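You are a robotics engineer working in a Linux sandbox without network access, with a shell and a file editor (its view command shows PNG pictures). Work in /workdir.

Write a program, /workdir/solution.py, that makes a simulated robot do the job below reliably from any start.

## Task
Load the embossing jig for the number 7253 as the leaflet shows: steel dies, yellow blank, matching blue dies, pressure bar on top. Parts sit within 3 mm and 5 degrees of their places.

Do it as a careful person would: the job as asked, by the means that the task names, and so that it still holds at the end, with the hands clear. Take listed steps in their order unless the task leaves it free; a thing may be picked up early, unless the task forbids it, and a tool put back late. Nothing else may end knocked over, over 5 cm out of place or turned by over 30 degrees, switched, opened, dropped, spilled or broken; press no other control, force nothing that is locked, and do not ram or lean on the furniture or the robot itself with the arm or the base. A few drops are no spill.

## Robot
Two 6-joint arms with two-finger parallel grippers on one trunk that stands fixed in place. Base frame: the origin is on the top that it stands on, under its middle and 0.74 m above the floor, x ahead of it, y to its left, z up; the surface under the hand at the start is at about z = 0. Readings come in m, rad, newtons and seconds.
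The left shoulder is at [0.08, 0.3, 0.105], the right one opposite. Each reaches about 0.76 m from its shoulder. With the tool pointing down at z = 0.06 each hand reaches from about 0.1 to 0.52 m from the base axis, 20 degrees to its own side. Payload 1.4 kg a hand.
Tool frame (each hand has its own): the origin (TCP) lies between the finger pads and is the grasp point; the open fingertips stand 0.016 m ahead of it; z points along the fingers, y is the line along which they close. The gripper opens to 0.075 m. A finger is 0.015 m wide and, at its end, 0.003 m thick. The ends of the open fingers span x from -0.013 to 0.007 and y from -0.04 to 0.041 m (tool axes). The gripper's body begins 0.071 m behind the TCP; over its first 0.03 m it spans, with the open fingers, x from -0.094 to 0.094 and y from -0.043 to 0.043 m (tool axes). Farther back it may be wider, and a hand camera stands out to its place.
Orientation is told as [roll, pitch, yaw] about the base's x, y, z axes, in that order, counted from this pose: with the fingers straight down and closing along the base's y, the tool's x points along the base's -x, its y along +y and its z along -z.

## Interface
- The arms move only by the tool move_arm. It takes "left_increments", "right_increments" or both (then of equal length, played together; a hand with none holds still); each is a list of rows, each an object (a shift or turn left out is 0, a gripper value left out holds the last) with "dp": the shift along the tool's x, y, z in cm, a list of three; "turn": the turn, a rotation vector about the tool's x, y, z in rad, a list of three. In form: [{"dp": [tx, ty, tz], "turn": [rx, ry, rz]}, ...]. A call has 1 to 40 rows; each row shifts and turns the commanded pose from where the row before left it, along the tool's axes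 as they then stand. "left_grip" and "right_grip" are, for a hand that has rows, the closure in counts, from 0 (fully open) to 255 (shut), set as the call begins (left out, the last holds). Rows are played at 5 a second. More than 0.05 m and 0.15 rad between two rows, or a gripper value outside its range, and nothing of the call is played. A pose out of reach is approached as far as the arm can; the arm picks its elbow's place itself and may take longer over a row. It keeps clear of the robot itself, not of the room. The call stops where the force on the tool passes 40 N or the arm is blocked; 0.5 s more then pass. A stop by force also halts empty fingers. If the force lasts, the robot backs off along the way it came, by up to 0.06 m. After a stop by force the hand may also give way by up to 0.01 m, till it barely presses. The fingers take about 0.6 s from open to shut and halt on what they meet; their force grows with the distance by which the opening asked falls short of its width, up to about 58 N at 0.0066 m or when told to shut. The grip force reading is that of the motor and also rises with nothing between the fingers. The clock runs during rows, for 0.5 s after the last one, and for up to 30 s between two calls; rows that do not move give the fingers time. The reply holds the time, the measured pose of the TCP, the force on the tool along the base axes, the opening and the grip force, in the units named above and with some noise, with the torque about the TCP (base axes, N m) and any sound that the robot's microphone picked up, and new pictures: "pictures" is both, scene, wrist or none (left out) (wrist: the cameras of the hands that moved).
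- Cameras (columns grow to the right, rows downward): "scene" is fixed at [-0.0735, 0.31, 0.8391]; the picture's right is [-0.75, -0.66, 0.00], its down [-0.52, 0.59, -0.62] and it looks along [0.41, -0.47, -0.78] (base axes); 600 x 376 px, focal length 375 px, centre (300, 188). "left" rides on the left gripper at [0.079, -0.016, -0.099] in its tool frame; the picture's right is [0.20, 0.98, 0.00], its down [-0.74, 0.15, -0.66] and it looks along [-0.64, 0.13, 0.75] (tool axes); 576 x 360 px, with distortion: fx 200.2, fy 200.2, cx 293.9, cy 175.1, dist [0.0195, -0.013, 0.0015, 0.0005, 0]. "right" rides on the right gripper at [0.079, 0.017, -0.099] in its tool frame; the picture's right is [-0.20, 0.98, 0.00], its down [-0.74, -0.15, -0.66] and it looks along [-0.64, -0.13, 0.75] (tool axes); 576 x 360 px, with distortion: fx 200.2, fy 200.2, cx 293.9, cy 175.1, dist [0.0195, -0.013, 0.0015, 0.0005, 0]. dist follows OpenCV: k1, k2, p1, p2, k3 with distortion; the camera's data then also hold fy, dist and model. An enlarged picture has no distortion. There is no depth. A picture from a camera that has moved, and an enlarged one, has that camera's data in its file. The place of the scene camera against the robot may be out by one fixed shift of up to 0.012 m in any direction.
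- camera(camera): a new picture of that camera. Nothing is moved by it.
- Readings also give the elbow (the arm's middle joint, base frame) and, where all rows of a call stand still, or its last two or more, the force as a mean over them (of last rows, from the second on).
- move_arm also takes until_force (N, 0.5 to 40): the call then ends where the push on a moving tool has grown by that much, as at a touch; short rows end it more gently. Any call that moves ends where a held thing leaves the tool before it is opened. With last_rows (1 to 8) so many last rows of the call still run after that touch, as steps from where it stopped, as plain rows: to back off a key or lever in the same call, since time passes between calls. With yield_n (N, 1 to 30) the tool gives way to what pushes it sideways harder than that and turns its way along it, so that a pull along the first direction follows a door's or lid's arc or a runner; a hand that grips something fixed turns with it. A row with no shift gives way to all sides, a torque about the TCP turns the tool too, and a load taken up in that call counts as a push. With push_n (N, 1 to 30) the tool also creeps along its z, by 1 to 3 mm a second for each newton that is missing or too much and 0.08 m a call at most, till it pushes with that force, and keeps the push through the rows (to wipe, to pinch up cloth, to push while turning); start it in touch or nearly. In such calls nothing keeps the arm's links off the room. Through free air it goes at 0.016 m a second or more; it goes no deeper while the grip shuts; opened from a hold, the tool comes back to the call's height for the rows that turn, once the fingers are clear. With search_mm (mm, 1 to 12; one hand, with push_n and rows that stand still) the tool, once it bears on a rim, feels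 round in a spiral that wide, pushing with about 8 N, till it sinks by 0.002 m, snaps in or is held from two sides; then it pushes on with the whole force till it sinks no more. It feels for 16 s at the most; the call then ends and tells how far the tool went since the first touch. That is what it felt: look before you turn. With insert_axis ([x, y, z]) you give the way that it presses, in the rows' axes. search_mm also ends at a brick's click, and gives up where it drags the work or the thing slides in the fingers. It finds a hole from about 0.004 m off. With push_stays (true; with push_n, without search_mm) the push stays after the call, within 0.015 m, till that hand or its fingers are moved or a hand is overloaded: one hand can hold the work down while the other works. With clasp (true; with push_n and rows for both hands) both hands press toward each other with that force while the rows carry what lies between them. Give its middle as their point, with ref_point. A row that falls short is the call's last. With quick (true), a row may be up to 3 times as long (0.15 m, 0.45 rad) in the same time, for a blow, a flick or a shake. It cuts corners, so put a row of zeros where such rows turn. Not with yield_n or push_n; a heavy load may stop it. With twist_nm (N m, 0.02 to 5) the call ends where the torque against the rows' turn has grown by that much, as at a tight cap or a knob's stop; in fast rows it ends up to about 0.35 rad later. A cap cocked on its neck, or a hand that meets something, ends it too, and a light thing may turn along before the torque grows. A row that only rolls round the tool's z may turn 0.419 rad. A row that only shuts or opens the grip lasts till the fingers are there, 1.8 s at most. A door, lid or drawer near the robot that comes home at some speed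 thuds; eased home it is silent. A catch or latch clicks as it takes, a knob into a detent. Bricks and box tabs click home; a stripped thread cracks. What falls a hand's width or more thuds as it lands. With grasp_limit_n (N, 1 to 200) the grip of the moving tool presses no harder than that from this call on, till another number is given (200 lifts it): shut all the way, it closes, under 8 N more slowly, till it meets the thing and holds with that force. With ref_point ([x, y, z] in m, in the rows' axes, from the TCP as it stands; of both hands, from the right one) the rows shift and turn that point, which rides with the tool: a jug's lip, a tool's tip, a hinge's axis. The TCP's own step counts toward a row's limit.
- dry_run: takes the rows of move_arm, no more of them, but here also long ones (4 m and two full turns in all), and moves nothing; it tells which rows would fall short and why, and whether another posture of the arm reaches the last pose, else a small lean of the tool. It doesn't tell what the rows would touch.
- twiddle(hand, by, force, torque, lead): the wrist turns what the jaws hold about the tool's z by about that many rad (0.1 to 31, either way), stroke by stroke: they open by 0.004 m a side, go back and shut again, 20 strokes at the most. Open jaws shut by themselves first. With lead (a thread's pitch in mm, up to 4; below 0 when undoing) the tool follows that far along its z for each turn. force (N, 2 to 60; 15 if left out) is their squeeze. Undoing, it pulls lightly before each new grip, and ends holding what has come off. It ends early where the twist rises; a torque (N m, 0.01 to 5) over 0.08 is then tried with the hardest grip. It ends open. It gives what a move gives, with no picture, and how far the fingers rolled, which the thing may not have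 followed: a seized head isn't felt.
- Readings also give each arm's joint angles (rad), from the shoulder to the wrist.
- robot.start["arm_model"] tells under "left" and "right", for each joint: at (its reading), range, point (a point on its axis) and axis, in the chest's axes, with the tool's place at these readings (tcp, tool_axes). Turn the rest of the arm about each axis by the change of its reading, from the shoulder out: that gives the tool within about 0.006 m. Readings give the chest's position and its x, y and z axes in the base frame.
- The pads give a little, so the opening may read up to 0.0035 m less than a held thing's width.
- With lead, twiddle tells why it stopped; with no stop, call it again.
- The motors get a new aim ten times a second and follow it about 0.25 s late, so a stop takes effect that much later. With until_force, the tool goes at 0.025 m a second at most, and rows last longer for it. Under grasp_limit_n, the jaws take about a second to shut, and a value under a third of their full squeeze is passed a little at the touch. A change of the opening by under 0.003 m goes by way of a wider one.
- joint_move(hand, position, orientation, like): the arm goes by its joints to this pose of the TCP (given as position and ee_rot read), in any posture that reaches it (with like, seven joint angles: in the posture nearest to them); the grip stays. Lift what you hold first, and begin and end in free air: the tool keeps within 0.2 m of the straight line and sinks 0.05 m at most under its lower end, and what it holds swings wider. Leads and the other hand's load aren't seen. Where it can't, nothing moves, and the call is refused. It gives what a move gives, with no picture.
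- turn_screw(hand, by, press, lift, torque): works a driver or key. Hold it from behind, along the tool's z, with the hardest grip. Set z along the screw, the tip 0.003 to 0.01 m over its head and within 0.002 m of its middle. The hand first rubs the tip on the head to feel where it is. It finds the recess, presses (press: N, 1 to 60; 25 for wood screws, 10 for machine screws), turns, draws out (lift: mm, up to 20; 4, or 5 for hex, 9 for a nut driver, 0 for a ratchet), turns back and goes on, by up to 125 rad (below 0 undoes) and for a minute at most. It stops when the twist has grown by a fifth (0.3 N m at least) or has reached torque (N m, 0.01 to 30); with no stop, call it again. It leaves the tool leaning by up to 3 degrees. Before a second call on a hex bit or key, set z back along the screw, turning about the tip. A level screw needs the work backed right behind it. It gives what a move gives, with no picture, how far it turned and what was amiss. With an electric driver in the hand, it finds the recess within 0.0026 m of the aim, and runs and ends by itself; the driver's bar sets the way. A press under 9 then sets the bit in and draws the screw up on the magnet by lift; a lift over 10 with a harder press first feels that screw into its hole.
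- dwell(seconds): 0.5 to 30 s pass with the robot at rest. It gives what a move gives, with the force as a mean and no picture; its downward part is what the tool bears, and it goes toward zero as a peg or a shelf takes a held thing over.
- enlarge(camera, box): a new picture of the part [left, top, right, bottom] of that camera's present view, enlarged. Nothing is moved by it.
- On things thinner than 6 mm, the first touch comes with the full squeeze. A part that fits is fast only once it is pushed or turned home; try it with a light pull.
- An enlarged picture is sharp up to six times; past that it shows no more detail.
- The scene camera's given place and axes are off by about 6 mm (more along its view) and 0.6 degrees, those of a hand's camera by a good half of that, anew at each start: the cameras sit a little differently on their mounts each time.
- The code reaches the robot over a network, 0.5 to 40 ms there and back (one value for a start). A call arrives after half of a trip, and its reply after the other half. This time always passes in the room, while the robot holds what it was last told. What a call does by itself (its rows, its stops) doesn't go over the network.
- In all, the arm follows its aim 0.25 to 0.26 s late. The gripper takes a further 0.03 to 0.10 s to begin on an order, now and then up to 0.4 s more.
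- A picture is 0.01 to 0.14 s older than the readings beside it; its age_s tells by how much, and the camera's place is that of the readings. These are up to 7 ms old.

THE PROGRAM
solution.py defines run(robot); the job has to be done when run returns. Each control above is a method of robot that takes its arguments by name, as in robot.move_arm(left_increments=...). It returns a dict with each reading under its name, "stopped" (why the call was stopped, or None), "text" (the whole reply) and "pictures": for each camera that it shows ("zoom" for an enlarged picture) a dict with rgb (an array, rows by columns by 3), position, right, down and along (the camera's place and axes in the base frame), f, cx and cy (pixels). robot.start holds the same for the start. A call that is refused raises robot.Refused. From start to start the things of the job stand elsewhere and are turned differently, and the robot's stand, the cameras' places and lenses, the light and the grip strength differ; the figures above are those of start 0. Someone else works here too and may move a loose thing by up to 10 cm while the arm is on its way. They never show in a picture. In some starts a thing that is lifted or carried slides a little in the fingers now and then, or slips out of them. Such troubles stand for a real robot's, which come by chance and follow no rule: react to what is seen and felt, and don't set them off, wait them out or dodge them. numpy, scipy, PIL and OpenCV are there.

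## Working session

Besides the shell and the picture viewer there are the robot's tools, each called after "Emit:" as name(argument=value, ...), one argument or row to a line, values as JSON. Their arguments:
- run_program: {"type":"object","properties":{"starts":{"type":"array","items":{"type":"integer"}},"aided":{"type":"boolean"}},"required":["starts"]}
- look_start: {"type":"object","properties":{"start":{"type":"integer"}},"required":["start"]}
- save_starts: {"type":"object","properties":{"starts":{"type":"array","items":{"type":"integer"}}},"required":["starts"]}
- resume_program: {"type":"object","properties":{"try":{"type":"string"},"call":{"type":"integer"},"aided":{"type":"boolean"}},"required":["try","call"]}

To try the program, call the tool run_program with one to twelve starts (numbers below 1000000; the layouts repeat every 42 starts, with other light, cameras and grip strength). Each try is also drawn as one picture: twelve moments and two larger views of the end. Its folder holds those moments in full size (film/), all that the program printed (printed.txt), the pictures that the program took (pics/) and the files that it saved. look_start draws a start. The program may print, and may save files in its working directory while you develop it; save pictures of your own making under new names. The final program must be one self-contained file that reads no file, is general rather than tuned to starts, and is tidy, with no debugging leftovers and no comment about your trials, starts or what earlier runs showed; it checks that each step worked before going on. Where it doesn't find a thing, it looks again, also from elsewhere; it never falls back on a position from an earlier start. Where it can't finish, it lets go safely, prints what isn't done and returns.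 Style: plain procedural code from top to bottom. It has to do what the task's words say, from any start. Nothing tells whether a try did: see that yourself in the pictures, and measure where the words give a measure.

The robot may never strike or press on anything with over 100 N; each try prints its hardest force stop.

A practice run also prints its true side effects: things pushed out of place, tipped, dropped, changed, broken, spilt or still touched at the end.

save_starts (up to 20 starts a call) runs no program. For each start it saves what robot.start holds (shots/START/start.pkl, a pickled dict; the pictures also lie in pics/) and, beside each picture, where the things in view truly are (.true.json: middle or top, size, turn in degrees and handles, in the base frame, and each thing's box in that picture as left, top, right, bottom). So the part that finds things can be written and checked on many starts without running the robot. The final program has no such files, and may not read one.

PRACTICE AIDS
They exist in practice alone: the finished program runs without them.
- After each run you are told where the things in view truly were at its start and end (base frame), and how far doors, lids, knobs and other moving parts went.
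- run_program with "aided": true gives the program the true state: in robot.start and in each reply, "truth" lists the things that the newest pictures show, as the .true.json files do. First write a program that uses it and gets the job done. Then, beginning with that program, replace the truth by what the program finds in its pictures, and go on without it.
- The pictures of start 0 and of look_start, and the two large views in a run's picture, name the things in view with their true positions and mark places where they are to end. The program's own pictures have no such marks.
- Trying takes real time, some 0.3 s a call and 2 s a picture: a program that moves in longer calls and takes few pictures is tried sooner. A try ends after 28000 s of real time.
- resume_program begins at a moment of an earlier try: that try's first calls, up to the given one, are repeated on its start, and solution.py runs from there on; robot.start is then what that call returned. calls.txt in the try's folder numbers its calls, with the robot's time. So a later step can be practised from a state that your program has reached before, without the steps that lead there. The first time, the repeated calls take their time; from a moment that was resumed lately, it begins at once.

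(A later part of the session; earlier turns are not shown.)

```bash
cd /workdir/dev; cat src/c_motion.py src/d_plan.py
```

```text
# ---------------------------------------------------------------- the robot's state

# The model holds for each arm six joint offsets, two rates of sag and a shift, then the jig's x, y and yaw.
ARM_GUESS = [0, -0.005, 0.008, 0, 0, 0, 0.015, -0.003, 0, 0, -0.003]
ARM_DOUBT = [0.012, 0.012, 0.015, 0.035, 0.035, 0.04, 0.006, 0.005, 0.003, 0.003, 0.003]


class Trouble(Exception):
    """A step has not worked."""


def read_pose(reading, hand):
    return pose(Rotation.from_euler('xyz', reading[hand + '_ee_rot']).as_matrix() @ DOWN, reading[hand + '_position'])


def first_model(start):
    """The first guess at the model and its covariance. At the start the fingertips are read about right."""
    mix = np.eye(25)
    for first, hand in zip((0, 11), HANDS):
        tool = read_pose(start, hand)
        mix[first + 8:first + 11, first:first + 8] = np.transpose(
            [(tool - true_pose(1e-5 * e, hand, joints_for(hand, tool)))[:3, 3] for e in np.eye(25)[first:first + 8]]) / 1e-5
    return mix @ (ARM_GUESS * 2 + [0, 0, 0]), mix @ np.diag(np.square(ARM_DOUBT * 2 + [1, 1, 3])) @ mix.T


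def new_bot(robot):
    """All that the program knows. traces holds the last known poses of the things that are missing."""
    start = robot.start
    bot = SimpleNamespace(robot=robot, reading=start, arms={}, lenses={}, things={}, traces={}, loaded={}, held=None,
                          tried=[], duds=[], floor=np.zeros(FLOOR.shape[:2], np.float32))
    bot.model, bot.doubt = first_model(start)
    for camera, picture in start['pictures'].items():
        bot.lenses[camera] = SimpleNamespace(pose=picture_pose(picture), f=picture['f'], cast=np.zeros(2),
                                             centre=np.array([picture['cx'], picture['cy']]),
                                             size=np.array(picture['rgb'].shape[1::-1]))
    for hand in HANDS:
        tool = read_pose(start, hand)
        bot.arms[hand] = SimpleNamespace(command=tool, side=np.zeros(6), trim=np.zeros(6), parked=False, adrift=False,
                                         mount=inverse(tool) @ bot.lenses[hand].pose)
    return bot


def forget(bot, name):
    bot.traces[name] = bot.things.pop(name)


def joint_errors(model, hand, joints):
    """How far the true joints are from their readings: fixed offsets, and the sag under the arm's weight."""
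    errors = model[11 * HANDS.index(hand):]
    forearm = FOREARM * np.sin(joints[1] + joints[2] - KINK)
    return errors[:6] + [0, errors[6] * (2 * UPPER_ARM * np.sin(joints[1]) + forearm), errors[7] * forearm, 0, 0, 0]


def arm_shift(model, hand):
    return model[11 * HANDS.index(hand):][8:11]


def true_pose(model, hand, joints):
    return shifted(forward(hand, joints + joint_errors(model, hand, joints)), arm_shift(model, hand))


def read_joints(bot, hand):
    return joints_for(hand, read_pose(bot.reading, hand))


def tool_pose(bot, hand):
    return true_pose(bot.model, hand, read_joints(bot, hand))


def motor_joints(bot, hand, tool):
    joints = joints_for(hand, shifted(tool, -arm_shift(bot.model, hand)))
    return joints - joint_errors(bot.model, hand, joints)


def radius_of(hand, frame):
    return np.linalg.norm(frame[:2, 3] - BASE[hand][:2])


def at_radius(hand, frame, radius):
    return shifted(frame, unit(np.r_[frame[:2, 3] - BASE[hand][:2], 0]) * (radius - radius_of(hand, frame)))


def leeway(bot, hand, tool):
    """The angle by which the joints, read and true, keep off their limits; below zero the pose is out of reach."""
    read, true = motor_joints(bot, hand, tool), joints_for(hand, at_radius(hand, tool, radius_of(hand, tool) + 0.003))
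    least = joints_for(hand, shifted(tool, -arm_shift(bot.model, hand)))[2] - LIMITS[2, 0]
    return min(least, np.min([read - LIMITS[:, 0], LIMITS[:, 1] - read]),
               np.min([true - LIMITS[:, 0], LIMITS[:, 1] - true]) + 0.035)


def opening(bot, hand):
    return bot.reading[hand + '_gripper_width']


def learn(bot, hand, name, found, z):
    """Corrects the model by the sight of a thing that lies level at height z; the jig also keeps its place.

    Returns the thing's pose under the corrected model.
    """
    joints, in_tool = read_joints(bot, hand), inverse(tool_pose(bot, hand)) @ found.pose

    def misfit(model):
        frame = true_pose(model, hand, joints) @ in_tool
        return np.r_[frame[:2, 3] - model[-3:-1], frame[2, 3] - z, -frame[1, 2], frame[0, 2],
                     wrap(yaw_of(frame) - model[-1])]

    used = list(range(6)) if name == 'jig' else [2, 3, 4]
    noise = (4 * found.error + np.diag(np.square([0.0013] * 3 + [0.006] * 3)))[np.ix_(used, used)]
    slopes = np.transpose([misfit(bot.model + 1e-5 * e) - misfit(bot.model) for e in np.eye(25)])[used] / 1e-5
    error = misfit(bot.model)[used]

    def surprise():
        return error @ np.linalg.solve(slopes @ bot.doubt @ slopes.T + noise, error)

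    if name == 'jig' and surprise() > 25:
        bot.doubt[-3:, -3:] += np.eye(3)
    if surprise() < 40:
        gain = bot.doubt @ slopes.T @ np.linalg.inv(slopes @ bot.doubt @ slopes.T + noise)
        bot.model, bot.doubt = bot.model - gain @ error, bot.doubt - gain @ slopes @ bot.doubt
        bot.doubt += np.diag(np.square(([0.0004] * 8 + [0.0001] * 3) * 2 + [0.0003, 0.0003, 0.001]))
    return tool_pose(bot, hand) @ in_tool


def look(bot, camera, points=None):
    """A new view from a camera: all that it sees, or enlarged so that it just shows these points."""
    lens = bot.lenses[camera]
    if camera in HANDS:
        lens.pose = tool_pose(bot, camera) @ bot.arms[camera].mount
    middle, half = lens.size / 2, lens.size / 2
    if points is not None:
        pixels = np.clip(project(lens, points), 0, lens.size)
        half = half * np.clip((np.ptp(pixels, axis=0) / lens.size).max(), 1 / 6, 1)
        middle = np.clip((pixels.min(0) + pixels.max(0)) / 2, half, lens.size - half)
    box = [int(value) for value in np.round([*(middle - half), *(middle + half)])]
    view = make_view(bot.robot.enlarge(camera=camera, box=box)['pictures']['zoom'], lens.pose, lens.cast)
    view.clear[:3], view.clear[-3:], view.clear[:, :3], view.clear[:, -3:] = 0, 0, 0, 0
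    if camera in HANDS:
        cover_hand(view, tool_pose(bot, camera), opening(bot, camera))
    return view


# ---------------------------------------------------------------- moving

def between(start, goal, step, angle):
    """Poses along the straight way to the goal, the goal included."""
    shift, turn = goal[:3, 3] - start[:3, 3], turn_of(inverse(start) @ goal)
    count = max(1, int(np.ceil(max(np.linalg.norm(shift) / step, np.linalg.norm(turn) / angle))))
    return [pose(start[:3, :3] @ rotation(turn * s), start[:3, 3] + shift * s) for s in np.arange(1, count + 1) / count]


def row_to(start, goal):
    step = inverse(start) @ goal
    return {'dp': (100 * step[:3, 3]).tolist(), 'turn': turn_of(step).tolist()}


def play(bot, hand, rows, width=None, **options):
    """Plays rows. A stop or a row that falls short leaves the arm adrift: its commanded pose is only known roughly."""
    arm = bot.arms[hand]
    arm.parked = False
    if width is not None:
        options[hand + '_grip'] = int(round(255 * (1 - np.clip(width, 0, OPEN) / OPEN)))
    for first in range(0, len(rows), 40):
        bot.reading = bot.robot.move_arm(**{hand + '_increments': rows[first:first + 40]}, **options)
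        arm.adrift |= bool(bot.reading['stopped']) or 'out of reach' in bot.reading['text']
        if bot.reading['stopped']:
            raise Trouble(f"the {hand} arm was stopped: {bot.reading['stopped']}")


def anchor(bot, hand):
    """Makes the measured pose the commanded one, by a move that goes nowhere."""
    arm, reading = bot.arms[hand], bot.reading
    arm.command, arm.trim = read_pose(reading, hand), np.zeros(6)
    with suppress(bot.robot.Refused):
        bot.reading = bot.robot.joint_move(hand=hand, position=reading[hand + '_position'],
                                           orientation=reading[hand + '_ee_rot'], like=reading[hand + '_joint angles'])
        arm.adrift = False


def move(bot, hand, goals, width=None, step=0.03, rest=1, free=True):
    """Takes the tool through the goals, leading each joint by its friction. In free air it learns what else lags."""
    if bot.arms[hand].adrift:
        anchor(bot, hand)
    arm, here, last, rows = bot.arms[hand], tool_pose(bot, hand), read_joints(bot, hand), []
    for goal in goals:
        for frame in between(here, goal, step, 0.12):
            wanted = motor_joints(bot, hand, frame)
            arm.side, last = np.clip(arm.side + (wanted - last) / 0.0015, -1, 1), wanted
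            for command in between(arm.command, forward(hand, wanted + arm.trim + FRICTION * arm.side), 0.045, 0.145):
                rows.append(row_to(arm.command, command))
                arm.command = command
        here = goal
    play(bot, hand, rows + [{}] * rest, width)
    if free:
        arm.trim = arm.trim + 0.7 * (last - read_joints(bot, hand))
        arm.adrift |= abs(arm.trim).max() > 0.04
        if distance(tool_pose(bot, hand), here) > 0.025:
            arm.adrift = True
            raise Trouble(f'the {hand} arm has not got to its goal')


def lower(bot, hand, goal, step, up=(0, 0, 1)):
    """Comes down on a line through the goal step by step, so that friction keeps each joint on one side."""
    height = max(tool_pose(bot, hand)[2, 3] - goal[2, 3], 0)
    for rest in np.linspace(height, 0, int(np.ceil(height / step)) + 1)[1:]:
        if tool_pose(bot, hand)[2, 3] - goal[2, 3] > rest + 0.0005:
            move(bot, hand, [shifted(goal, np.multiply(up, rest / up[2]))], step=0.012)


def sink(bot, hand, goal):
    """Goes down toward the goal until it is there or rests on something, pressing only lightly."""
    lead = 0.008
    while lead < 0.015:
        height = tool_pose(bot, hand)[2, 3] - goal[2, 3]
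        if height < 0.002:
            return
        move(bot, hand, [raised(goal, max(height - lead, 0.007 - lead))], step=0.003, rest=2, free=False)
        if tool_pose(bot, hand)[2, 3] - goal[2, 3] > height - 0.0015:
            lead += 0.005


def lift(bot, hand, height):
    """Raises the hand, straight up as far as the arm reaches."""
    here = tool_pose(bot, hand)
    move(bot, hand, [within_reach(bot, hand, raised(here, height * s)) for s in (0.1, 0.4, 0.7, 1)], step=0.008)


def grip(bot, hand, width, **options):
    play(bot, hand, [{}] * 5, width, **options)


# ---------------------------------------------------------------- keeping clear

CELL = 0.004
FLOOR = ground((0.4, 0), (0.6, 1.0), CELL, 0)
GRIPPER = np.array([*product(np.linspace(-0.094, 0.03, 9), np.linspace(-0.045, 0.045, 7), [-0.071]),
                    *product((0.048, 0.064, 0.08, 0.096), np.linspace(-0.034, 0.034, 5), [-0.083])])
WRIST_MOTOR = np.array([*product((-0.1, -0.065), (-0.03, 0, 0.03), (-0.03, 0.03))])


def cells(points):
    return np.clip(np.round((points[..., :2] - FLOOR[0, 0, :2]) / CELL).astype(np.int32), 0,
                   np.array(FLOOR.shape[1::-1], np.int32) - 1)


def stamp(heights, points, height):
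    area = cv2.fillConvexPoly(np.zeros(heights.shape, np.uint8), cv2.convexHull(cells(points)), 1) > 0
    heights[area] = np.maximum(heights[area], height)


def map_floor(bot, views):
    """The heights of all that is not part of the job: low things, the white leaflet, the wall behind the table."""
    table, white = (np.max([cv2.morphologyEx(np.uint8(overhead(view, view.maps[colour], FLOOR) > 0.5),
                                             cv2.MORPH_OPEN, disc(least)) for view in views], 0)
                    for colour, least in (('table', 7), ('white', 1)))
    for name, frame in bot.things.items():
        stamp(table, apply(frame, corners(name, 0.014)), 1)
    other = cv2.morphologyEx(1 - table, cv2.MORPH_OPEN, disc(5))
    sheet = cv2.morphologyEx(other & white, cv2.MORPH_CLOSE, disc(13)) & other & (FLOOR[..., 0] > 0.2)
    sheet = cv2.dilate(cv2.morphologyEx(sheet, cv2.MORPH_OPEN, disc(23)), disc(61)) & other
    depth = CELL * cv2.distanceTransform(cv2.morphologyEx(sheet, cv2.MORPH_OPEN, disc(15)), cv2.DIST_L2, 3)
    bot.floor = np.float32(np.maximum(0.028 * other, np.minimum(3 * depth, 0.27)))
    labels = cv2.connectedComponents(table)[1]
    top = np.zeros(table.shape)
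    stamp(top, FLOOR[labels == 1 + np.bincount(labels.ravel())[1:].argmax()], 1)
    bot.floor[np.maximum.accumulate(top, axis=1) > top] = 1
    for place, radius, height in ((BASE['left'], 0.04, 0.15), (BASE['right'], 0.04, 0.15), (np.zeros(3), 0.03, 0.6)):
        bot.floor[np.linalg.norm(FLOOR[..., :2] - place[:2], axis=2) < radius] = height


def obstacles(bot, without, margin):
    """A map of the heights of all things but these, each widened by the margin."""
    heights = bot.floor.copy()
    frames = {name: frame for name, frame in bot.things.items() if name not in without}
    if 'jig' in frames:
        frames.update({name: frames['jig'] @ seat for name, seat in bot.loaded.items()})
        for x, y, radius, _, top in PINS:
            stamp(heights, apply(frames['jig'], np.c_[rectangle(radius, radius) + [x, y], np.zeros(4)]), FEET + top)
    for name, frame in frames.items():
        box = apply(frame, corners(name))
        stamp(heights, box, box[:, 2].max() + RELIEF)
    return cv2.dilate(heights, disc(2 * round(margin / CELL) + 1))


def hand_points(hand, tool, width):
    """Points on the fingers, the gripper's body, the camera and the motor that stands out from the wrist."""
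    sections = [(0.013, -0.006, 0.003, 0.003), (0.0, -0.013, 0.009, 0.007), (-0.02, -0.02, 0.015, 0.014),
                (-0.045, -0.035, 0.022, 0.025)]
    fingers = [(x, side * (width / 2 + y), z) for z, back, front, thick in sections
               for side in (-1, 1) for x in (back, (back + front) / 2, front) for y in (0, thick)]
    wrist = forward(hand, joints_for(hand, tool) * [1, 1, 1, 1, 0, 0])
    return np.vstack([apply(tool, fingers), apply(tool, GRIPPER), apply(wrist, WRIST_MOTOR - TOOL)])


def part_points(name):
    width, length, _ = SIZE[kind_of(name)]
    return np.vstack([*ground((0, 0), (width / 2, length / 2), min(width / 4, 0.009), 0), corners(name)])


def value_at(image, points):
    at = cells(points)
    return image[at[..., 1], at[..., 0]]


def clearance(heights, points):
    return (points[:, 2] - value_at(heights, points)).min()


def within_reach(bot, hand, frame):
    """The pose, drawn toward the arm's base as far as it takes."""
    for pull in np.arange(0, 0.2, 0.005):
        nearer = at_radius(hand, frame, radius_of(hand, frame) - pull)
        if leeway(bot, hand, nearer) > 0.03:
            return nearer
    return frame


def levelled(tool, held):
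    """The tool's pose, tilted so that the part that it holds is level."""
    up = (tool @ held)[:3, 2]
    return pose(rotation(unit(np.cross(up, [0, 0, 1])) * np.arccos(np.clip(up[2], -1, 1))) @ tool[:3, :3], tool[:3, 3])


def upper_hull(values):
    hull = []
< truncated lines 325-415 >
...things."""
    if tool_pose(bot, hand)[2, 3] < 0.2 or radius_of(hand, tool_pose(bot, hand)) > 0.3:
        base, roll = read_joints(bot, hand)[[0, 5]]
        joints = drawn_in(base, np.clip(roll, -1.8, 1.8))
        if way_to(bot, hand, forward(hand, joints), None):
            travel(bot, hand, forward(hand, joints))
        else:
            lift(bot, hand, 0.07)
            swing_to(bot, hand, joints)


def park(bot, hand):
    """Takes a hand out of the other one's way and view."""
    if not bot.arms[hand].parked:
        rise(bot, hand)
        swing_to(bot, hand, drawn_in(1.1 * SIDE[hand]))
        bot.arms[hand].parked = True


def other_hand(hand):
    return HANDS[1 - HANDS.index(hand)]


def nearer_hand(frame):
    return min(HANDS, key=lambda hand: radius_of(hand, frame))


# ---------------------------------------------------------------- choosing grasps and places

FINGERTIP, FINGERTIP_RADIUS, HOVER, FAR = np.array([-0.002, 0, 0.009]), 0.007, 0.016, 0.63


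@lru_cache(None)
def grasps(kind, face):
    """The ways to hold a part that has this face up: the tool's pose in the part's frame and how wide it opens.

    The blank is held off its middle, so that the camera sees its end, and the bar tilted so that it sees a hole.
    A snug grasp opens less, for narrow places; a shallow one takes the blank from the bare table.
    """
    foot, (width, length, height) = stance(kind, face)
    die, shifts, found = kind in DIES, {'blank': [0.05], 'bar': [-0.004]}.get(kind, [0, 0.018]), []
    for quarter, pitch, lean, skew, shift, snug, shallow in product(
            (1, 3, 0, 2) if die else (1, 3), (0, 10, -10, 20, -20, 28, 35, -35, 40, 44), (0, 6, -6, 12, -12),
            (0, 15, -15, 30, -30) if die else (0,), shifts, (0, 1), (0, 1) if kind == 'blank' else (0,)):
        across, aside = quarter % 2 == 1, shift - shifts[0]
        if (not across and (skew or aside or lean)) or ((snug or shallow) and (skew or lean)):
            continue
        span = width / np.cos(np.radians(skew)) + 0.02 * np.tan(np.radians(abs(skew))) if across else length
        wide, slant = min(span + (0.009 if snug else 0.013 if lean else 0.02), OPEN), np.sin(np.radians(abs(lean)))
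        low = max(0.003, 0.0005 + slant * wide / 2, height / 2 - FINGERTIP_RADIUS) + 0.003 * snug
        if kind == 'blank':
            low = -0.001 if shallow else -0.005 - slant * span / 2
        heading = rz(quarter * np.pi / 2)
        axes = heading @ rz(np.radians(skew)) @ rx(np.radians(lean)) @ ry(-np.radians(pitch)) @ DOWN
        tool = foot @ pose(axes, heading @ [-shift, 0, low + FINGERTIP_RADIUS] - axes @ FINGERTIP)
        cost = ((pitch + 2) / 18) ** 2 + abs(lean) / 3 + abs(skew) / 6 + aside / 0.005 + 7 * snug
        cost += (0 if across else 2) + (kind == 'bar') * 3 * ramp(pitch, 10, -10)
        found.append(SimpleNamespace(cost=cost, tool=tool, wide=wide, span=width if across else length, up=foot[:3, 2],
                                     shallow=shallow,
                                     square=face == 3 and not (skew or aside or (lean and kind != 'blank'))))
    return found


def laying(name, held):
    """(cost, pose as it is let go, pose at rest) for putting a held part down with its top as far up as can be.

    A die that was found on its side is tilted till it falls flat; one found upside down is stood on its side.
    """
    for cost, face, slack in ((0, 3, 0.87), (15, 1, 0.28), (15, -1, 0.28), (30, -3, 0.3), (30, 2, 0.1), (30, -2, 0.1)):
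        rest = inverse(stance(name, face)[0])
        tool = rest @ inverse(held)
        pitch = np.arctan2(tool[2, 0], -tool[2, 2])
        excess = pitch - np.clip(pitch, -0.72, 0.72)
        if abs(tool[2, 1]) < 0.4 and abs(excess) < slack:
            tilted = tool @ pose(ry(-excess)) @ held
            box = apply(tilted, corners(name))
            return cost + 8 * abs(excess) * (1 + 4 * (face != 3)), shifted(tilted, -np.r_[box.mean(0)[:2], box[:, 2].min()]), rest
    return 60, np.eye(4), np.eye(4)


def tops_for(name):
    """The heights at which a part passes the tops of posts or pins on its way down."""
    return {'bar': [POST_TOP], 'blank': [POST_TOP, PIN_TOP]}.get(name, [PIN_TOP])


def in_jig(name, slot, held):
    """The tool's pose in the jig's frame that seats the part. The blank goes in with the fingertips level."""
    if name == 'blank':
        lean = np.arctan2(held[1, 2], held[1, 0])
        lean = lean - np.pi * round(lean / np.pi)
        slot = raised(slot, SIZE['blank'][0] / 2 * abs(np.sin(lean))) @ pose(ry(lean))
    return slot @ inverse(held)


def slot_for(bot, hand, name, held, spare=0.04):
    """(cost, slot) for the best way to put a part that is held so into the jig, or None."""
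    options = []
    for slot in slots(name):
        seated = in_jig(name, slot, held)
        if abs(seated[0 if kind_of(name) in DIES else 1, 1]) < 0.97 or seated[2, 2] > -np.cos(0.53):
            continue
        tool = bot.things['jig'] @ seated
        hover = raised(tool, tops_for(name)[0] - slot[2, 3] + HOVER)
        room, points = min(leeway(bot, hand, tool), leeway(bot, hand, hover)), hand_points(hand, tool, 0.04)
        if room > spare and clearance(bot.floor, points) > 0.005:
            stretch = ramp(motor_joints(bot, hand, hover)[2], 0.9, 0.65)
            cramped = ramp(radius_of(hand, tool), 0.2, 0.12) + 4 * ramp(base_gap(points), 0.04, 0.01)
            options.append((0.1 / room + 6 * stretch + 2 * cramped, slot))
    return min(options, key=lambda option: option[0], default=None)


def base_gap(points):
    """How far these points keep from the room that the robot guards round each arm's base: a column on a plate."""
    x, y, z = np.vstack([points - base * [1, 1, 0] for base in BASE.values()]).T
    column, plate = [np.hypot(x, y) - 0.066, z - 0.115], [abs(x - 0.015) - 0.03, abs(y) - 0.108, z - 0.055]
    return min(np.max(column, 0).min(), np.max(plate, 0).min())


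def pick_cost(bot, hand, name, frame, grasp, heights):
    """What it costs to take a part at this pose with this grasp, or None where that can't be done."""
    tool = frame @ grasp.tool
    room = leeway(bot, hand, tool)
    if room < 0.025 or leeway(bot, hand, raised(tool, 0.022)) < 0.015:
        return None
    if name == 'blank' and grasp.shallow != (apply(frame, grasp.tool[:3, 3] * [1, 1, 0])[2] < 0.007):
        return None
    points = hand_points(hand, tool, grasp.wide)
    overlap = np.maximum(value_at(heights, points) - points[:, 2] - 0.002 * (points[:, 2] < 0.02), 0)
    if overlap.max() > 0.03:
        return None
    used = sum(name == other and hand == arm and grasp is tried for other, arm, tried in bot.tried)
    cramped = 40 * ramp(base_gap(points), 0.025, -0.015)
    return (grasp.cost + 0.05 / room + 2 * ramp(radius_of(hand, tool), 0.2, 0.12) + cramped + 3 * used
            + (20 + 500 * overlap.max() + 200 * overlap.sum() if overlap.any() else 0))


def direct_grasps(bot, name):
    """(cost, hand, grasp, slot) for the grasps with which a hand can put the part into the jig."""
    found = []
    for hand, grasp in product(HANDS, grasps(kind_of(name), 3)):
        place = slot_for(bot, hand, name, inverse(grasp.tool)) if grasp.square else None
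        if place:
            found.append((place[0], hand, grasp, place[1]))
    return found


def resting_places(bot, hand, name, held):
    """Free places on the table for a held part, best first by how well it can be taken from there to the jig."""
    wide, near = obstacles(bot, [name], 0.022), obstacles(bot, [name], 0.004)
    _, tilted, rest = laying(name, held)
    onward = direct_grasps(bot, name) if face_up(rest) == 3 else [
        (laying(name, inverse(grasp.tool))[0], arm, grasp, None)
        for arm, grasp in product(HANDS, grasps(kind_of(name), face_up(rest)))]
    onward.sort(key=lambda way: way[0] + way[2].cost)
    onward = [way for arm in HANDS for way in [way for way in onward if way[1] == arm][:6]]
    footprint, hold, places = part_points(name), tilted @ inverse(held), []
    for x, y, yaw in product(np.arange(0.14, 0.58, 0.03), np.arange(-0.6, 0.61, 0.03), np.arange(12) * np.pi / 6):
        frame = lying(x, y, 0, yaw)
        tool = frame @ hold
        if not 0.2 < radius_of(hand, frame) < 0.56 or clearance(wide, apply(frame, footprint)) < 0:
            continue
        if leeway(bot, hand, raised(tool, 0.04)) < 0.06 or leeway(bot, hand, tool) < 0.06:
            continue
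        if clearance(near, hand_points(hand, raised(tool, 0.004), 0.06)) < 0:
            continue
        costs = [(cost, pick_cost(bot, arm, name, frame @ rest, grasp, near)) for cost, arm, grasp, _ in onward
                 if radius_of(arm, frame) < 0.58]
        cost = min([a + b for a, b in costs if b is not None], default=90)
        places.append((cost + 3 * distance(frame, bot.things[name]) + 2 * distance(frame, bot.things['jig']), frame))
    return [frame for _, frame in sorted(places, key=lambda place: place[0])]


def over_slot(bot, name, slot, held, height=None):
    """The tool's pose that holds the part over its slot at a height in the jig's frame, or clear of the pins."""
    height = tops_for(name)[0] + HOVER if height is None else height
    return raised(bot.things['jig'] @ in_jig(name, slot, held), height - slot[2, 3])


def viewpoint(bot, hand, name, grasp):
    """A pose above a grasp from which the camera sees the whole part."""
    tool = raised(bot.things[name] @ grasp.tool, 0.04 if kind_of(name) in DIES else 0.07)
    if kind_of(name) not in DIES:
        ahead = unit(tool[:3, 0] * [1, 1, 0])
        beyond = apply(inverse(tool) @ bot.things[name], corners(name))[:, 0].max() - 0.04
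        tool = shifted(tool, ahead * max(beyond, 0) / (ahead @ tool[:3, 0]))
    gap = clearance(obstacles(bot, [], 0.008), hand_points(hand, tool, grasp.wide))
    return within_reach(bot, hand, raised(tool, np.clip(0.01 - gap, 0, 0.04)))


def choose_grasp(bot, name):
    """(hand, grasp) to take a part straight on to the jig if that is easy, else by way of the table; or None."""
    frame, heights, options = bot.things[name], obstacles(bot, [name], 0.004), []
    direct = {(hand, id(grasp)): (cost, slot) for cost, hand, grasp, slot in direct_grasps(bot, name)}
    for hand, grasp in product(HANDS, grasps(kind_of(name), face_up(frame))):
        cost = pick_cost(bot, hand, name, frame, grasp, heights) if radius_of(hand, frame) < 0.75 else None
        if cost is not None:
            detour = (40 if name == 'blank' else 6) + laying(name, inverse(grasp.tool))[0]
            onward, slot = direct.get((hand, id(grasp)), (detour, None))
            options.append((cost + onward, hand, grasp, slot))
    doubtful = []
    for _, hand, grasp, slot in sorted(options, key=lambda option: option[0])[:30]:
        tool, held = frame @ grasp.tool, inverse(grasp.tool)
        path = way_to(bot, hand, viewpoint(bot, hand, name, grasp), grasp.wide)
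        paths = [path and path + [tool]]
        if path and slot is not None:
            path = route(bot, hand, within_reach(bot, hand, raised(tool, 0.04)), over_slot(bot, name, slot, held),
                         grasp.span, name, held)
            paths.append(path and path + [over_slot(bot, name, slot, held, slot[2, 3])])
        if all(paths):
            park(bot, other_hand(hand))
            if clear_of_robot(bot, hand, paths, 0.012):
                return hand, grasp
            doubtful.append((hand, grasp, paths))
    for spare, (hand, grasp, paths) in product((0.004, -0.004, -0.015), doubtful):
        if bot.arms[other_hand(hand)].parked and clear_of_robot(bot, hand, paths, spare):
            return hand, grasp
    return None


def pushing(hand, point, roll, tilt):
    """The pose of a tool that leans out from the arm's base, with its shut fingertips low and through this point."""
    axes = rz(np.arctan2(*(point - BASE[hand])[1::-1])) @ ry(-tilt) @ rz(roll) @ DOWN
    return pose(axes, point - axes @ [0, 0, 0.016 - (point[2] - 0.006) / np.cos(tilt)])


def stroke_for(bot, hand, touch, way, length, back, heights):
    """The tool's poses for a push that begins a little way back from the point of touch, or None."""
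    for tilt, roll in product(np.arange(0.1, 1.1, 0.03), (1.5, -1.5)):
        first = pushing(hand, touch - back * way, roll, tilt)
        if leeway(bot, hand, at_radius(hand, raised(first, 0.02), radius_of(hand, first) + 0.004)) > 0.04:
            stroke = [pushing(hand, touch + s * way, roll, tilt) for s in np.arange(-back, length + 0.004, 0.008)]
            points = np.vstack([hand_points(hand, tool, 0) for tool in stroke[::2] + stroke[-1:]])
            points[points[:, 2] > 0.018, 2] -= 0.005
            if clearance(heights, points) > 0 and all(leeway(bot, hand, tool) > 0.04 for tool in stroke):
                return stroke
    return None


def pushes_from(bot, hand, name, frame, heights):
    """(shift, stroke) for the pushes on a long side of a die, aimed a little ahead of its middle."""
    foot, width = foot_of(name, frame), stance(name, face_up(frame))[1][0]
    for side, slant, length in product((-1, 1), np.radians([0, 15, -15, 30, -30]), (0.03, 0.06)):
        way = foot[:3, :3] @ [-side * np.cos(slant), np.sin(slant), 0]
        swept = np.vstack([apply(frame, part_points(name)) + s * length * way for s in np.linspace(0.2, 1, 9)])
        if value_at(heights, swept).max() == 0 and radius_of(hand, shifted(frame, length * way)) < max(FAR, radius_of(hand, frame)):
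            touch = apply(foot, [side * (width / 2 + 0.006), -0.75 * width * np.tan(slant), 0.012])
            back = 0.012 + 0.016 * max(side * foot[:3, 0] @ unit(touch - BASE[hand]), 0)
            stroke = stroke_for(bot, hand, touch, way, length, back, heights)
            if stroke:
                yield length * way, stroke


def choose_push(bot, name):
    """(hand, stroke, shift) for the first of the pushes that take a die to where it is easy to grasp, or None."""
    start, heights = bot.things[name], obstacles(bot, [name], 0.004)
    hand = nearer_hand(start)
    plain, wide = [way for way in grasps(kind_of(name), face_up(start)) if way.cost < 5], obstacles(bot, [name], 0.01)
    queue, seen = [(0, 0, start, None)], []
    while queue and len(seen) < 30:
        _, count, frame, first = queue.pop(int(np.argmin([entry[0] for entry in queue])))
        if any(distance(frame, other) < 0.012 for other in seen):
            continue
        seen.append(frame)
        if first and any((pick_cost(bot, hand, name, frame, grasp, wide) or 99) < 12 for grasp in plain):
            return first
        for shift, stroke in pushes_from(bot, hand, name, frame, heights):
            moved = shifted(frame, shift)
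            if first or way_to(bot, hand, within_reach(bot, hand, raised(stroke[0], 0.03)), 0):
                queue.append((abs(radius_of(hand, moved) - 0.4) + 0.02 * count, count + 1, moved,
                              first or (hand, stroke, shift)))
    return None
```

```bash
cd /workdir/dev; cat src/e_job.py; 
```

```text
# ---------------------------------------------------------------- looking round

ON_TABLE = [0.03, 0.03, 0.008, 0.02, 0.02, 0.3]
ANYHOW = [0.03, 0.03, 0.03, 0.08, 0.08, 0.3]
FALLEN = [0.02, 0.02, 0.02, 0.08, 0.08, 0.08]
TUMBLED = [0.03, 0.03, 0.02, 0.25, 0.25, 0.3]
# Rounds of a search: the side to which the hand is swung, the turns of the arm's base, the hand's pitch.
ROUNDS = [(1, (1.2, 0.65, 0.1, -0.45), -0.3), (-1, (0.6, 0.1, -0.4, -0.9), -0.5), (1, (1.6, 0.9, 0.35, -0.2), -0.6)]


def rest_height(name):
    return {'jig': FEET, 'blank': BATTEN}.get(name, 0.0)


def lookout(base, side, shoulder=-0.35, pitch=-0.3):
    """A high posture with the hand swung to one side so that its camera looks down."""
    return np.array([base, shoulder, np.pi + pitch - shoulder - 1.45, 1.45, -0.62 * side, 1.57 * side])


def find_mount(bot, hand):
    """Corrects the camera's place on the hand by where it sees the two fingertips."""
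    arm, rays = bot.arms[hand], {}
    for base in (0.0, 0.4, -0.3, 0.7, 0.2, -0.5, 0.55):
        swing_to(bot, hand, lookout(base * SIDE[hand], SIDE[hand]))
        tips = {side: np.array([0.006, side * (opening(bot, hand) / 2 + 0.002), 0.013]) for side in (-1, 1)}
        tool = tool_pose(bot, hand)
        view = look(bot, hand, apply(tool, [tips[-1] - [0, 0.025, 0], tips[1] + [0, 0.025, 0]]))
        for side, tip in tips.items():
            ray = fingertip(view, apply(tool, tip))
            if ray is not None:
                rays[side] = np.eye(3) - np.outer(*[arm.mount[:3, :3] @ ray] * 2)
        if len(rays) == 2:
            place = np.linalg.solve(sum(rays.values()), sum(rays[side] @ tips[side] for side in rays))
            if np.linalg.norm(place - arm.mount[:3, 3]) < 0.016:
                arm.mount = pose(arm.mount[:3, :3], place)
                return
            rays = {}
    print(f'The {hand} camera has not seen its fingertips; its place is taken as given.')


def screens_for(bot, name):
    """The parts that may stand between a camera and this thing."""
    screens = {other: frame for other, frame in bot.things.items() if other not in (name, 'jig')}
    if name != 'jig' and 'jig' in bot.things:
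        screens.update({other: bot.things['jig'] @ seat for other, seat in bot.loaded.items() if other != name})
    return {other: frame for other, frame in screens.items()
            if name not in bot.things or distance(frame, bot.things[name]) < 0.3}


def fit_thing(bot, views, name, guess, spread, doubt, pinned=False):
    return fit(views, name, guess, spread, doubt, bot.loaded if name == 'jig' else {}, screens_for(bot, name), pinned)


def fit_around(bot, views, name, guess, spread, doubt, rings=2):
    """Fits from the guess and, as long as the fit is poor, from places ever farther round it."""
    fits = []
    for x, y in sorted(product(range(-rings, rings + 1), repeat=2), key=np.linalg.norm):
        fits.append(fit_thing(bot, views, name, guess @ pose(place=[x * doubt, y * doubt, 0]), spread, doubt))
        if fits[-1].quality > 0.62:
            break
    return max(fits, key=lambda found: found.quality)


def laid_down(view, name, frame):
    """A pose seen from afar, moved along the line of sight to the height at which the thing lies."""
    foot, z = foot_of(name, frame)[:3, 3], rest_height(name)
    ray = foot + [0, 0, stance(name, face_up(frame))[1][2]] - view.pose[:3, 3]
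    return settled(name, shifted(frame, ray * (z - foot[2]) / ray[2]), z)


def identify(view, kind, spot):
    """The name of the die that lies near a spot and its fit, or None twice."""
    _, name, guess = best_match(view, [f'{kind} {digit}' for digit in NUMBER], pose(place=spot), 0.03, range(0, 360, 8))
    agreement, name, guess = read_digit(view, kind, fit([view], name, guess, ON_TABLE, 0.005).pose)
    found = fit([view], name, guess, ON_TABLE, 0.003) if agreement > 0.65 else None
    return (name, found) if found and found.quality > 0.4 else (None, None)


def is_level(name, frame, slack=1):
    """Whether a part at this pose lies level, with any face up, on the table or on its batten."""
    foot = foot_of(name, frame)
    return tilt_of(foot) < 0.06 * slack and foot[2, 3] < rest_height(name) + 0.008 * slack


def shows(view, name, found):
    """Whether a fit is that of this part. A die must show its digit the right way round, or none if it is hidden."""
    kind, side = kind_of(name), facing(name, apply(inverse(found.pose), view.pose[:3, 3]))
    if kind not in DIES:
        return found.quality > 0.5
    agreement, seen, frame = read_digit(view, kind, found.pose)
    if side == 0 or (side, kind) == (-1, 'steel'):
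        return found.quality > 0.55 and agreement < 0.45
    return found.quality > 0.42 and agreement > (0.65 if face_up(frame) == 3 else 0.55) and seen == name and np.allclose(frame, found.pose)


def fit_tumbled(bot, view, name, guess):
    """The pose of a part, fitted from a level guess that is turned and tilted this way and that, or None."""
    top, die = pose(place=[0, 0, SIZE[kind_of(name)][2]]), kind_of(name) in DIES
    guesses = [guess @ top @ pose(rx(pitch) @ ry(roll) @ rz(flip)) @ inverse(top)
               for pitch in ((0, -0.4, 0.4) if die else (0, -0.12, 0.12, -0.25, 0.25))
               for roll in ((0,) if name == 'bar' else (0, -0.5, 0.5)) for flip in ((0, np.pi) if die else (0,))]
    guesses, spread = (guesses, TUMBLED) if face_up(guess) == 3 else (flips(name, guess), FALLEN)
    fits = [fit_thing(bot, [view], name, frame, spread, 0.006) for frame in guesses]
    for rough in sorted(fits, key=lambda found: -found.quality)[:4]:
        found = fit_thing(bot, [view], name, rough.pose, spread, 0.004)
        if shows(view, name, found) and foot_of(name, found.pose)[2, 3] > -0.02:
            return found.pose
    return None


def search_near(bot, camera, name, place, reach):
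    """Looks round a place for a part that may have fallen over, lean on something or lie on top of it."""
    kind, (x, y), wide = kind_of(name), place[:2], reach + SIZE[kind_of(name)][1] / 2
    view = look(bot, camera, np.array(list(product((x - wide, x + wide), (y - wide, y + wide), (0.02,)))))
    others = {other: frame for other, frame in screens_for(bot, name).items() if kind_of(other) == kind}
    turns, close = range(0, 360, 8) if kind in DIES else range(0, 180, 3), None
    for face, heights in [(3, (0, 0.018)), (3, (0.036, 0.055))] + [(1, (0, 0.02)), (-3, (0, 0.02)), (2, (0,))] * (kind in DIES):
        guess = max((best_match(view, [name], lying(x, y, z, 0) @ inverse(stance(name, face)[0]), reach, turns, others)
                     for z in heights), key=lambda match: match[0])[2]
        if close is None or not visible(close, apply(guess, corners(name, 0.008)), {}).all():
            close = look(bot, camera, apply(guess, corners(name, 0.025)))
        frame = fit_tumbled(bot, close, name, guess)
        if frame is not None:
            far = distance(close.pose, frame) > 0.3
            bot.things[name] = laid_down(close, name, frame) if far and is_level(name, frame, 2) else frame
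            return


def scan(bot, camera, wanted):
    """Looks for those of the wanted things that are missing in what one camera sees now; returns that view."""
    wide = look(bot, camera)
    for name in wanted:
        if name != 'jig' and name in bot.traces and name not in bot.things:
            if visible(wide, apply(bot.traces[name], corners(name)), {}).mean() > 0.5:
                search_near(bot, camera, name, bot.traces[name][:3, 3], 0.1)
    missing = [name for name in wanted if name not in bot.things]
    for name in [name for name in missing if name in ('jig', 'blank', 'bar')]:
        best = 0.6
        for guess in long_guesses(wide, name, rest_height(name)):
            close = look(bot, camera, apply(guess, corners(name, 0.025)))
            for flip in (0, np.pi) if name == 'jig' else (0,):
                found = fit_thing(bot, [close], name, guess @ pose(rz(flip)), ANYHOW, 0.012)
                if found.quality > best and (name != 'jig' or shows_stripe(close, found.pose)):
                    best, bot.things[name] = found.quality, laid_down(wide, name, found.pose)
    for kind in sorted({kind_of(name) for name in missing} & set(DIES)):
        for spot in die_spots(wide, kind):
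            known = [frame[:3, 3] for name, frame in bot.things.items() if kind_of(name) in DIES]
            if any(np.linalg.norm(place[:2] - spot[:2]) < 0.035 for place in known) or is_dud(bot, spot):
                continue
            close = look(bot, camera, spot + np.array(list(product((-0.055, 0.055), (-0.055, 0.055), (0.01,)))))
            name, found = identify(close, kind, spot)
            if name and name not in bot.loaded:
                bot.things[name] = laid_down(close, name, found.pose)
            else:
                bot.duds.append(spot)
                for name in missing:
                    if kind_of(name) == kind and name in bot.traces and name not in bot.things:
                        search_near(bot, camera, name, spot, 0.025)
            if all(name in bot.things for name in missing if kind_of(name) == kind):
                break
    return wide


def is_dud(bot, spot):
    """Whether a spot is on the robot or has twice been looked at in vain."""
    on_robot = np.linalg.norm(spot) < 0.06 or (spot[0] < 0.1 and 0.17 < abs(spot[1]) < 0.43)
    return on_robot or sum(np.linalg.norm(dud - spot) < 0.025 for dud in bot.duds) > 1


def sweep(bot, wanted, thorough=False):
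    """Looks over the table from above, hand after hand, and with the scene camera; returns the hands' views."""
    views = []
    for side, bases, pitch in ROUNDS:
        bot.duds = []
        for hand in HANDS:
            park(bot, other_hand(hand))
            rise(bot, hand)
            from_afar = {name: bot.things.pop(name) for name in wanted
                         if thorough and name in bot.things and radius_of(hand, bot.things[name]) + 0.15
                         < radius_of(other_hand(hand), bot.things[name])}
            for base in bases:
                swing_to(bot, hand, lookout(base * SIDE[hand], side * SIDE[hand], pitch=pitch))
                views.append(scan(bot, hand, wanted))
                if not thorough and all(name in bot.things for name in wanted):
                    return views
            bot.things = {**from_afar, **bot.things}
        if not all(name in bot.things for name in wanted):
            scan(bot, 'scene', wanted)
        if all(name in bot.things for name in wanted):
            break
    return views


def find(bot, name):
    for camera in [hand for hand in HANDS if not bot.arms[hand].parked] + ['scene']:
        if name not in bot.things:
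            scan(bot, camera, [name])
    if name not in bot.things:
        sweep(bot, [name])
    if name not in bot.things:
        raise Trouble(f'the {name} is nowhere to be seen')


def aim_at(bot, hand, point, side, shoulder):
    """Swings the hand to a high posture from which its camera looks at a point."""
    options = []
    for base, pitch, tilt in product(np.arange(-1.0, 1.3, 0.1), (-0.25, -0.45, -0.65), (0.35, 0.6, 0.85)):
        joints = lookout(base * SIDE[hand], side * SIDE[hand], shoulder, pitch)
        joints[4] = np.sign(joints[4]) * tilt
        tool = forward(hand, joints)
        seen = apply(inverse(tool @ bot.arms[hand].mount), point)
        if tool[2, 3] > 0.3 and np.linalg.norm(tool[:2, 3]) > 0.17:
            options.append((np.linalg.norm(unit(seen) - [0, -0.33, 0.94]) + 0.5 * seen[2], tuple(joints)))
    swing_to(bot, hand, np.array(min(options)[1]))


def look_again(bot, name, side):
    """Seeks a part anew with the nearer hand, and cuts down the room that was left to the leaflet beside it."""
    place, hand = bot.things[name][:3, 3], nearer_hand(bot.things[name])
    near = (np.linalg.norm(FLOOR - place, axis=2) < 0.2) & (FLOOR[..., 0] > 0.2)
    bot.floor[near & (0.03 < bot.floor) & (bot.floor < 0.28)] *= 0.8
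    park(bot, other_hand(hand))
    rise(bot, hand)
    aim_at(bot, hand, place, side, 0.0)
    forget(bot, name)
    scan(bot, hand, [name])


def calibrate(bot, hand):
    """Learns the arm's joint errors from views of the jig out of several high postures."""
    for side, shoulder in ((1, -0.45), (1, 0.15), (-1, 0.0), (-1, -0.45)):
        aim_at(bot, hand, bot.things['jig'][:3, 3], side, shoulder)
        known = bot.things['jig']
        guess = min(long_guesses(look(bot, hand), 'jig', FEET), key=lambda frame: distance(frame, known), default=known)
        guess = guess @ pose(rz(np.pi * (np.cos(yaw_of(guess) - yaw_of(known)) < 0)))
        close = look(bot, hand, apply(guess, corners('jig', 0.025)))
        found = fit_around(bot, [close], 'jig', best_match(close, ['jig'], guess, 0.04, range(-8, 9, 2))[2], ANYHOW, 0.012, 1)
        if found.quality > 0.6:
            bot.things['jig'] = learn(bot, hand, 'jig', found, FEET)
    park(bot, hand)


def survey(bot):
    """Finds the jig, calibrates both arms on it, then finds the parts and maps all else."""
    for hand in HANDS:
        rise(bot, hand)
        find_mount(bot, hand)
        park(bot, hand)
    find(bot, 'jig')
    for hand in HANDS:
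        calibrate(bot, hand)
    map_floor(bot, sweep(bot, ORDER, thorough=True))
    return True
```

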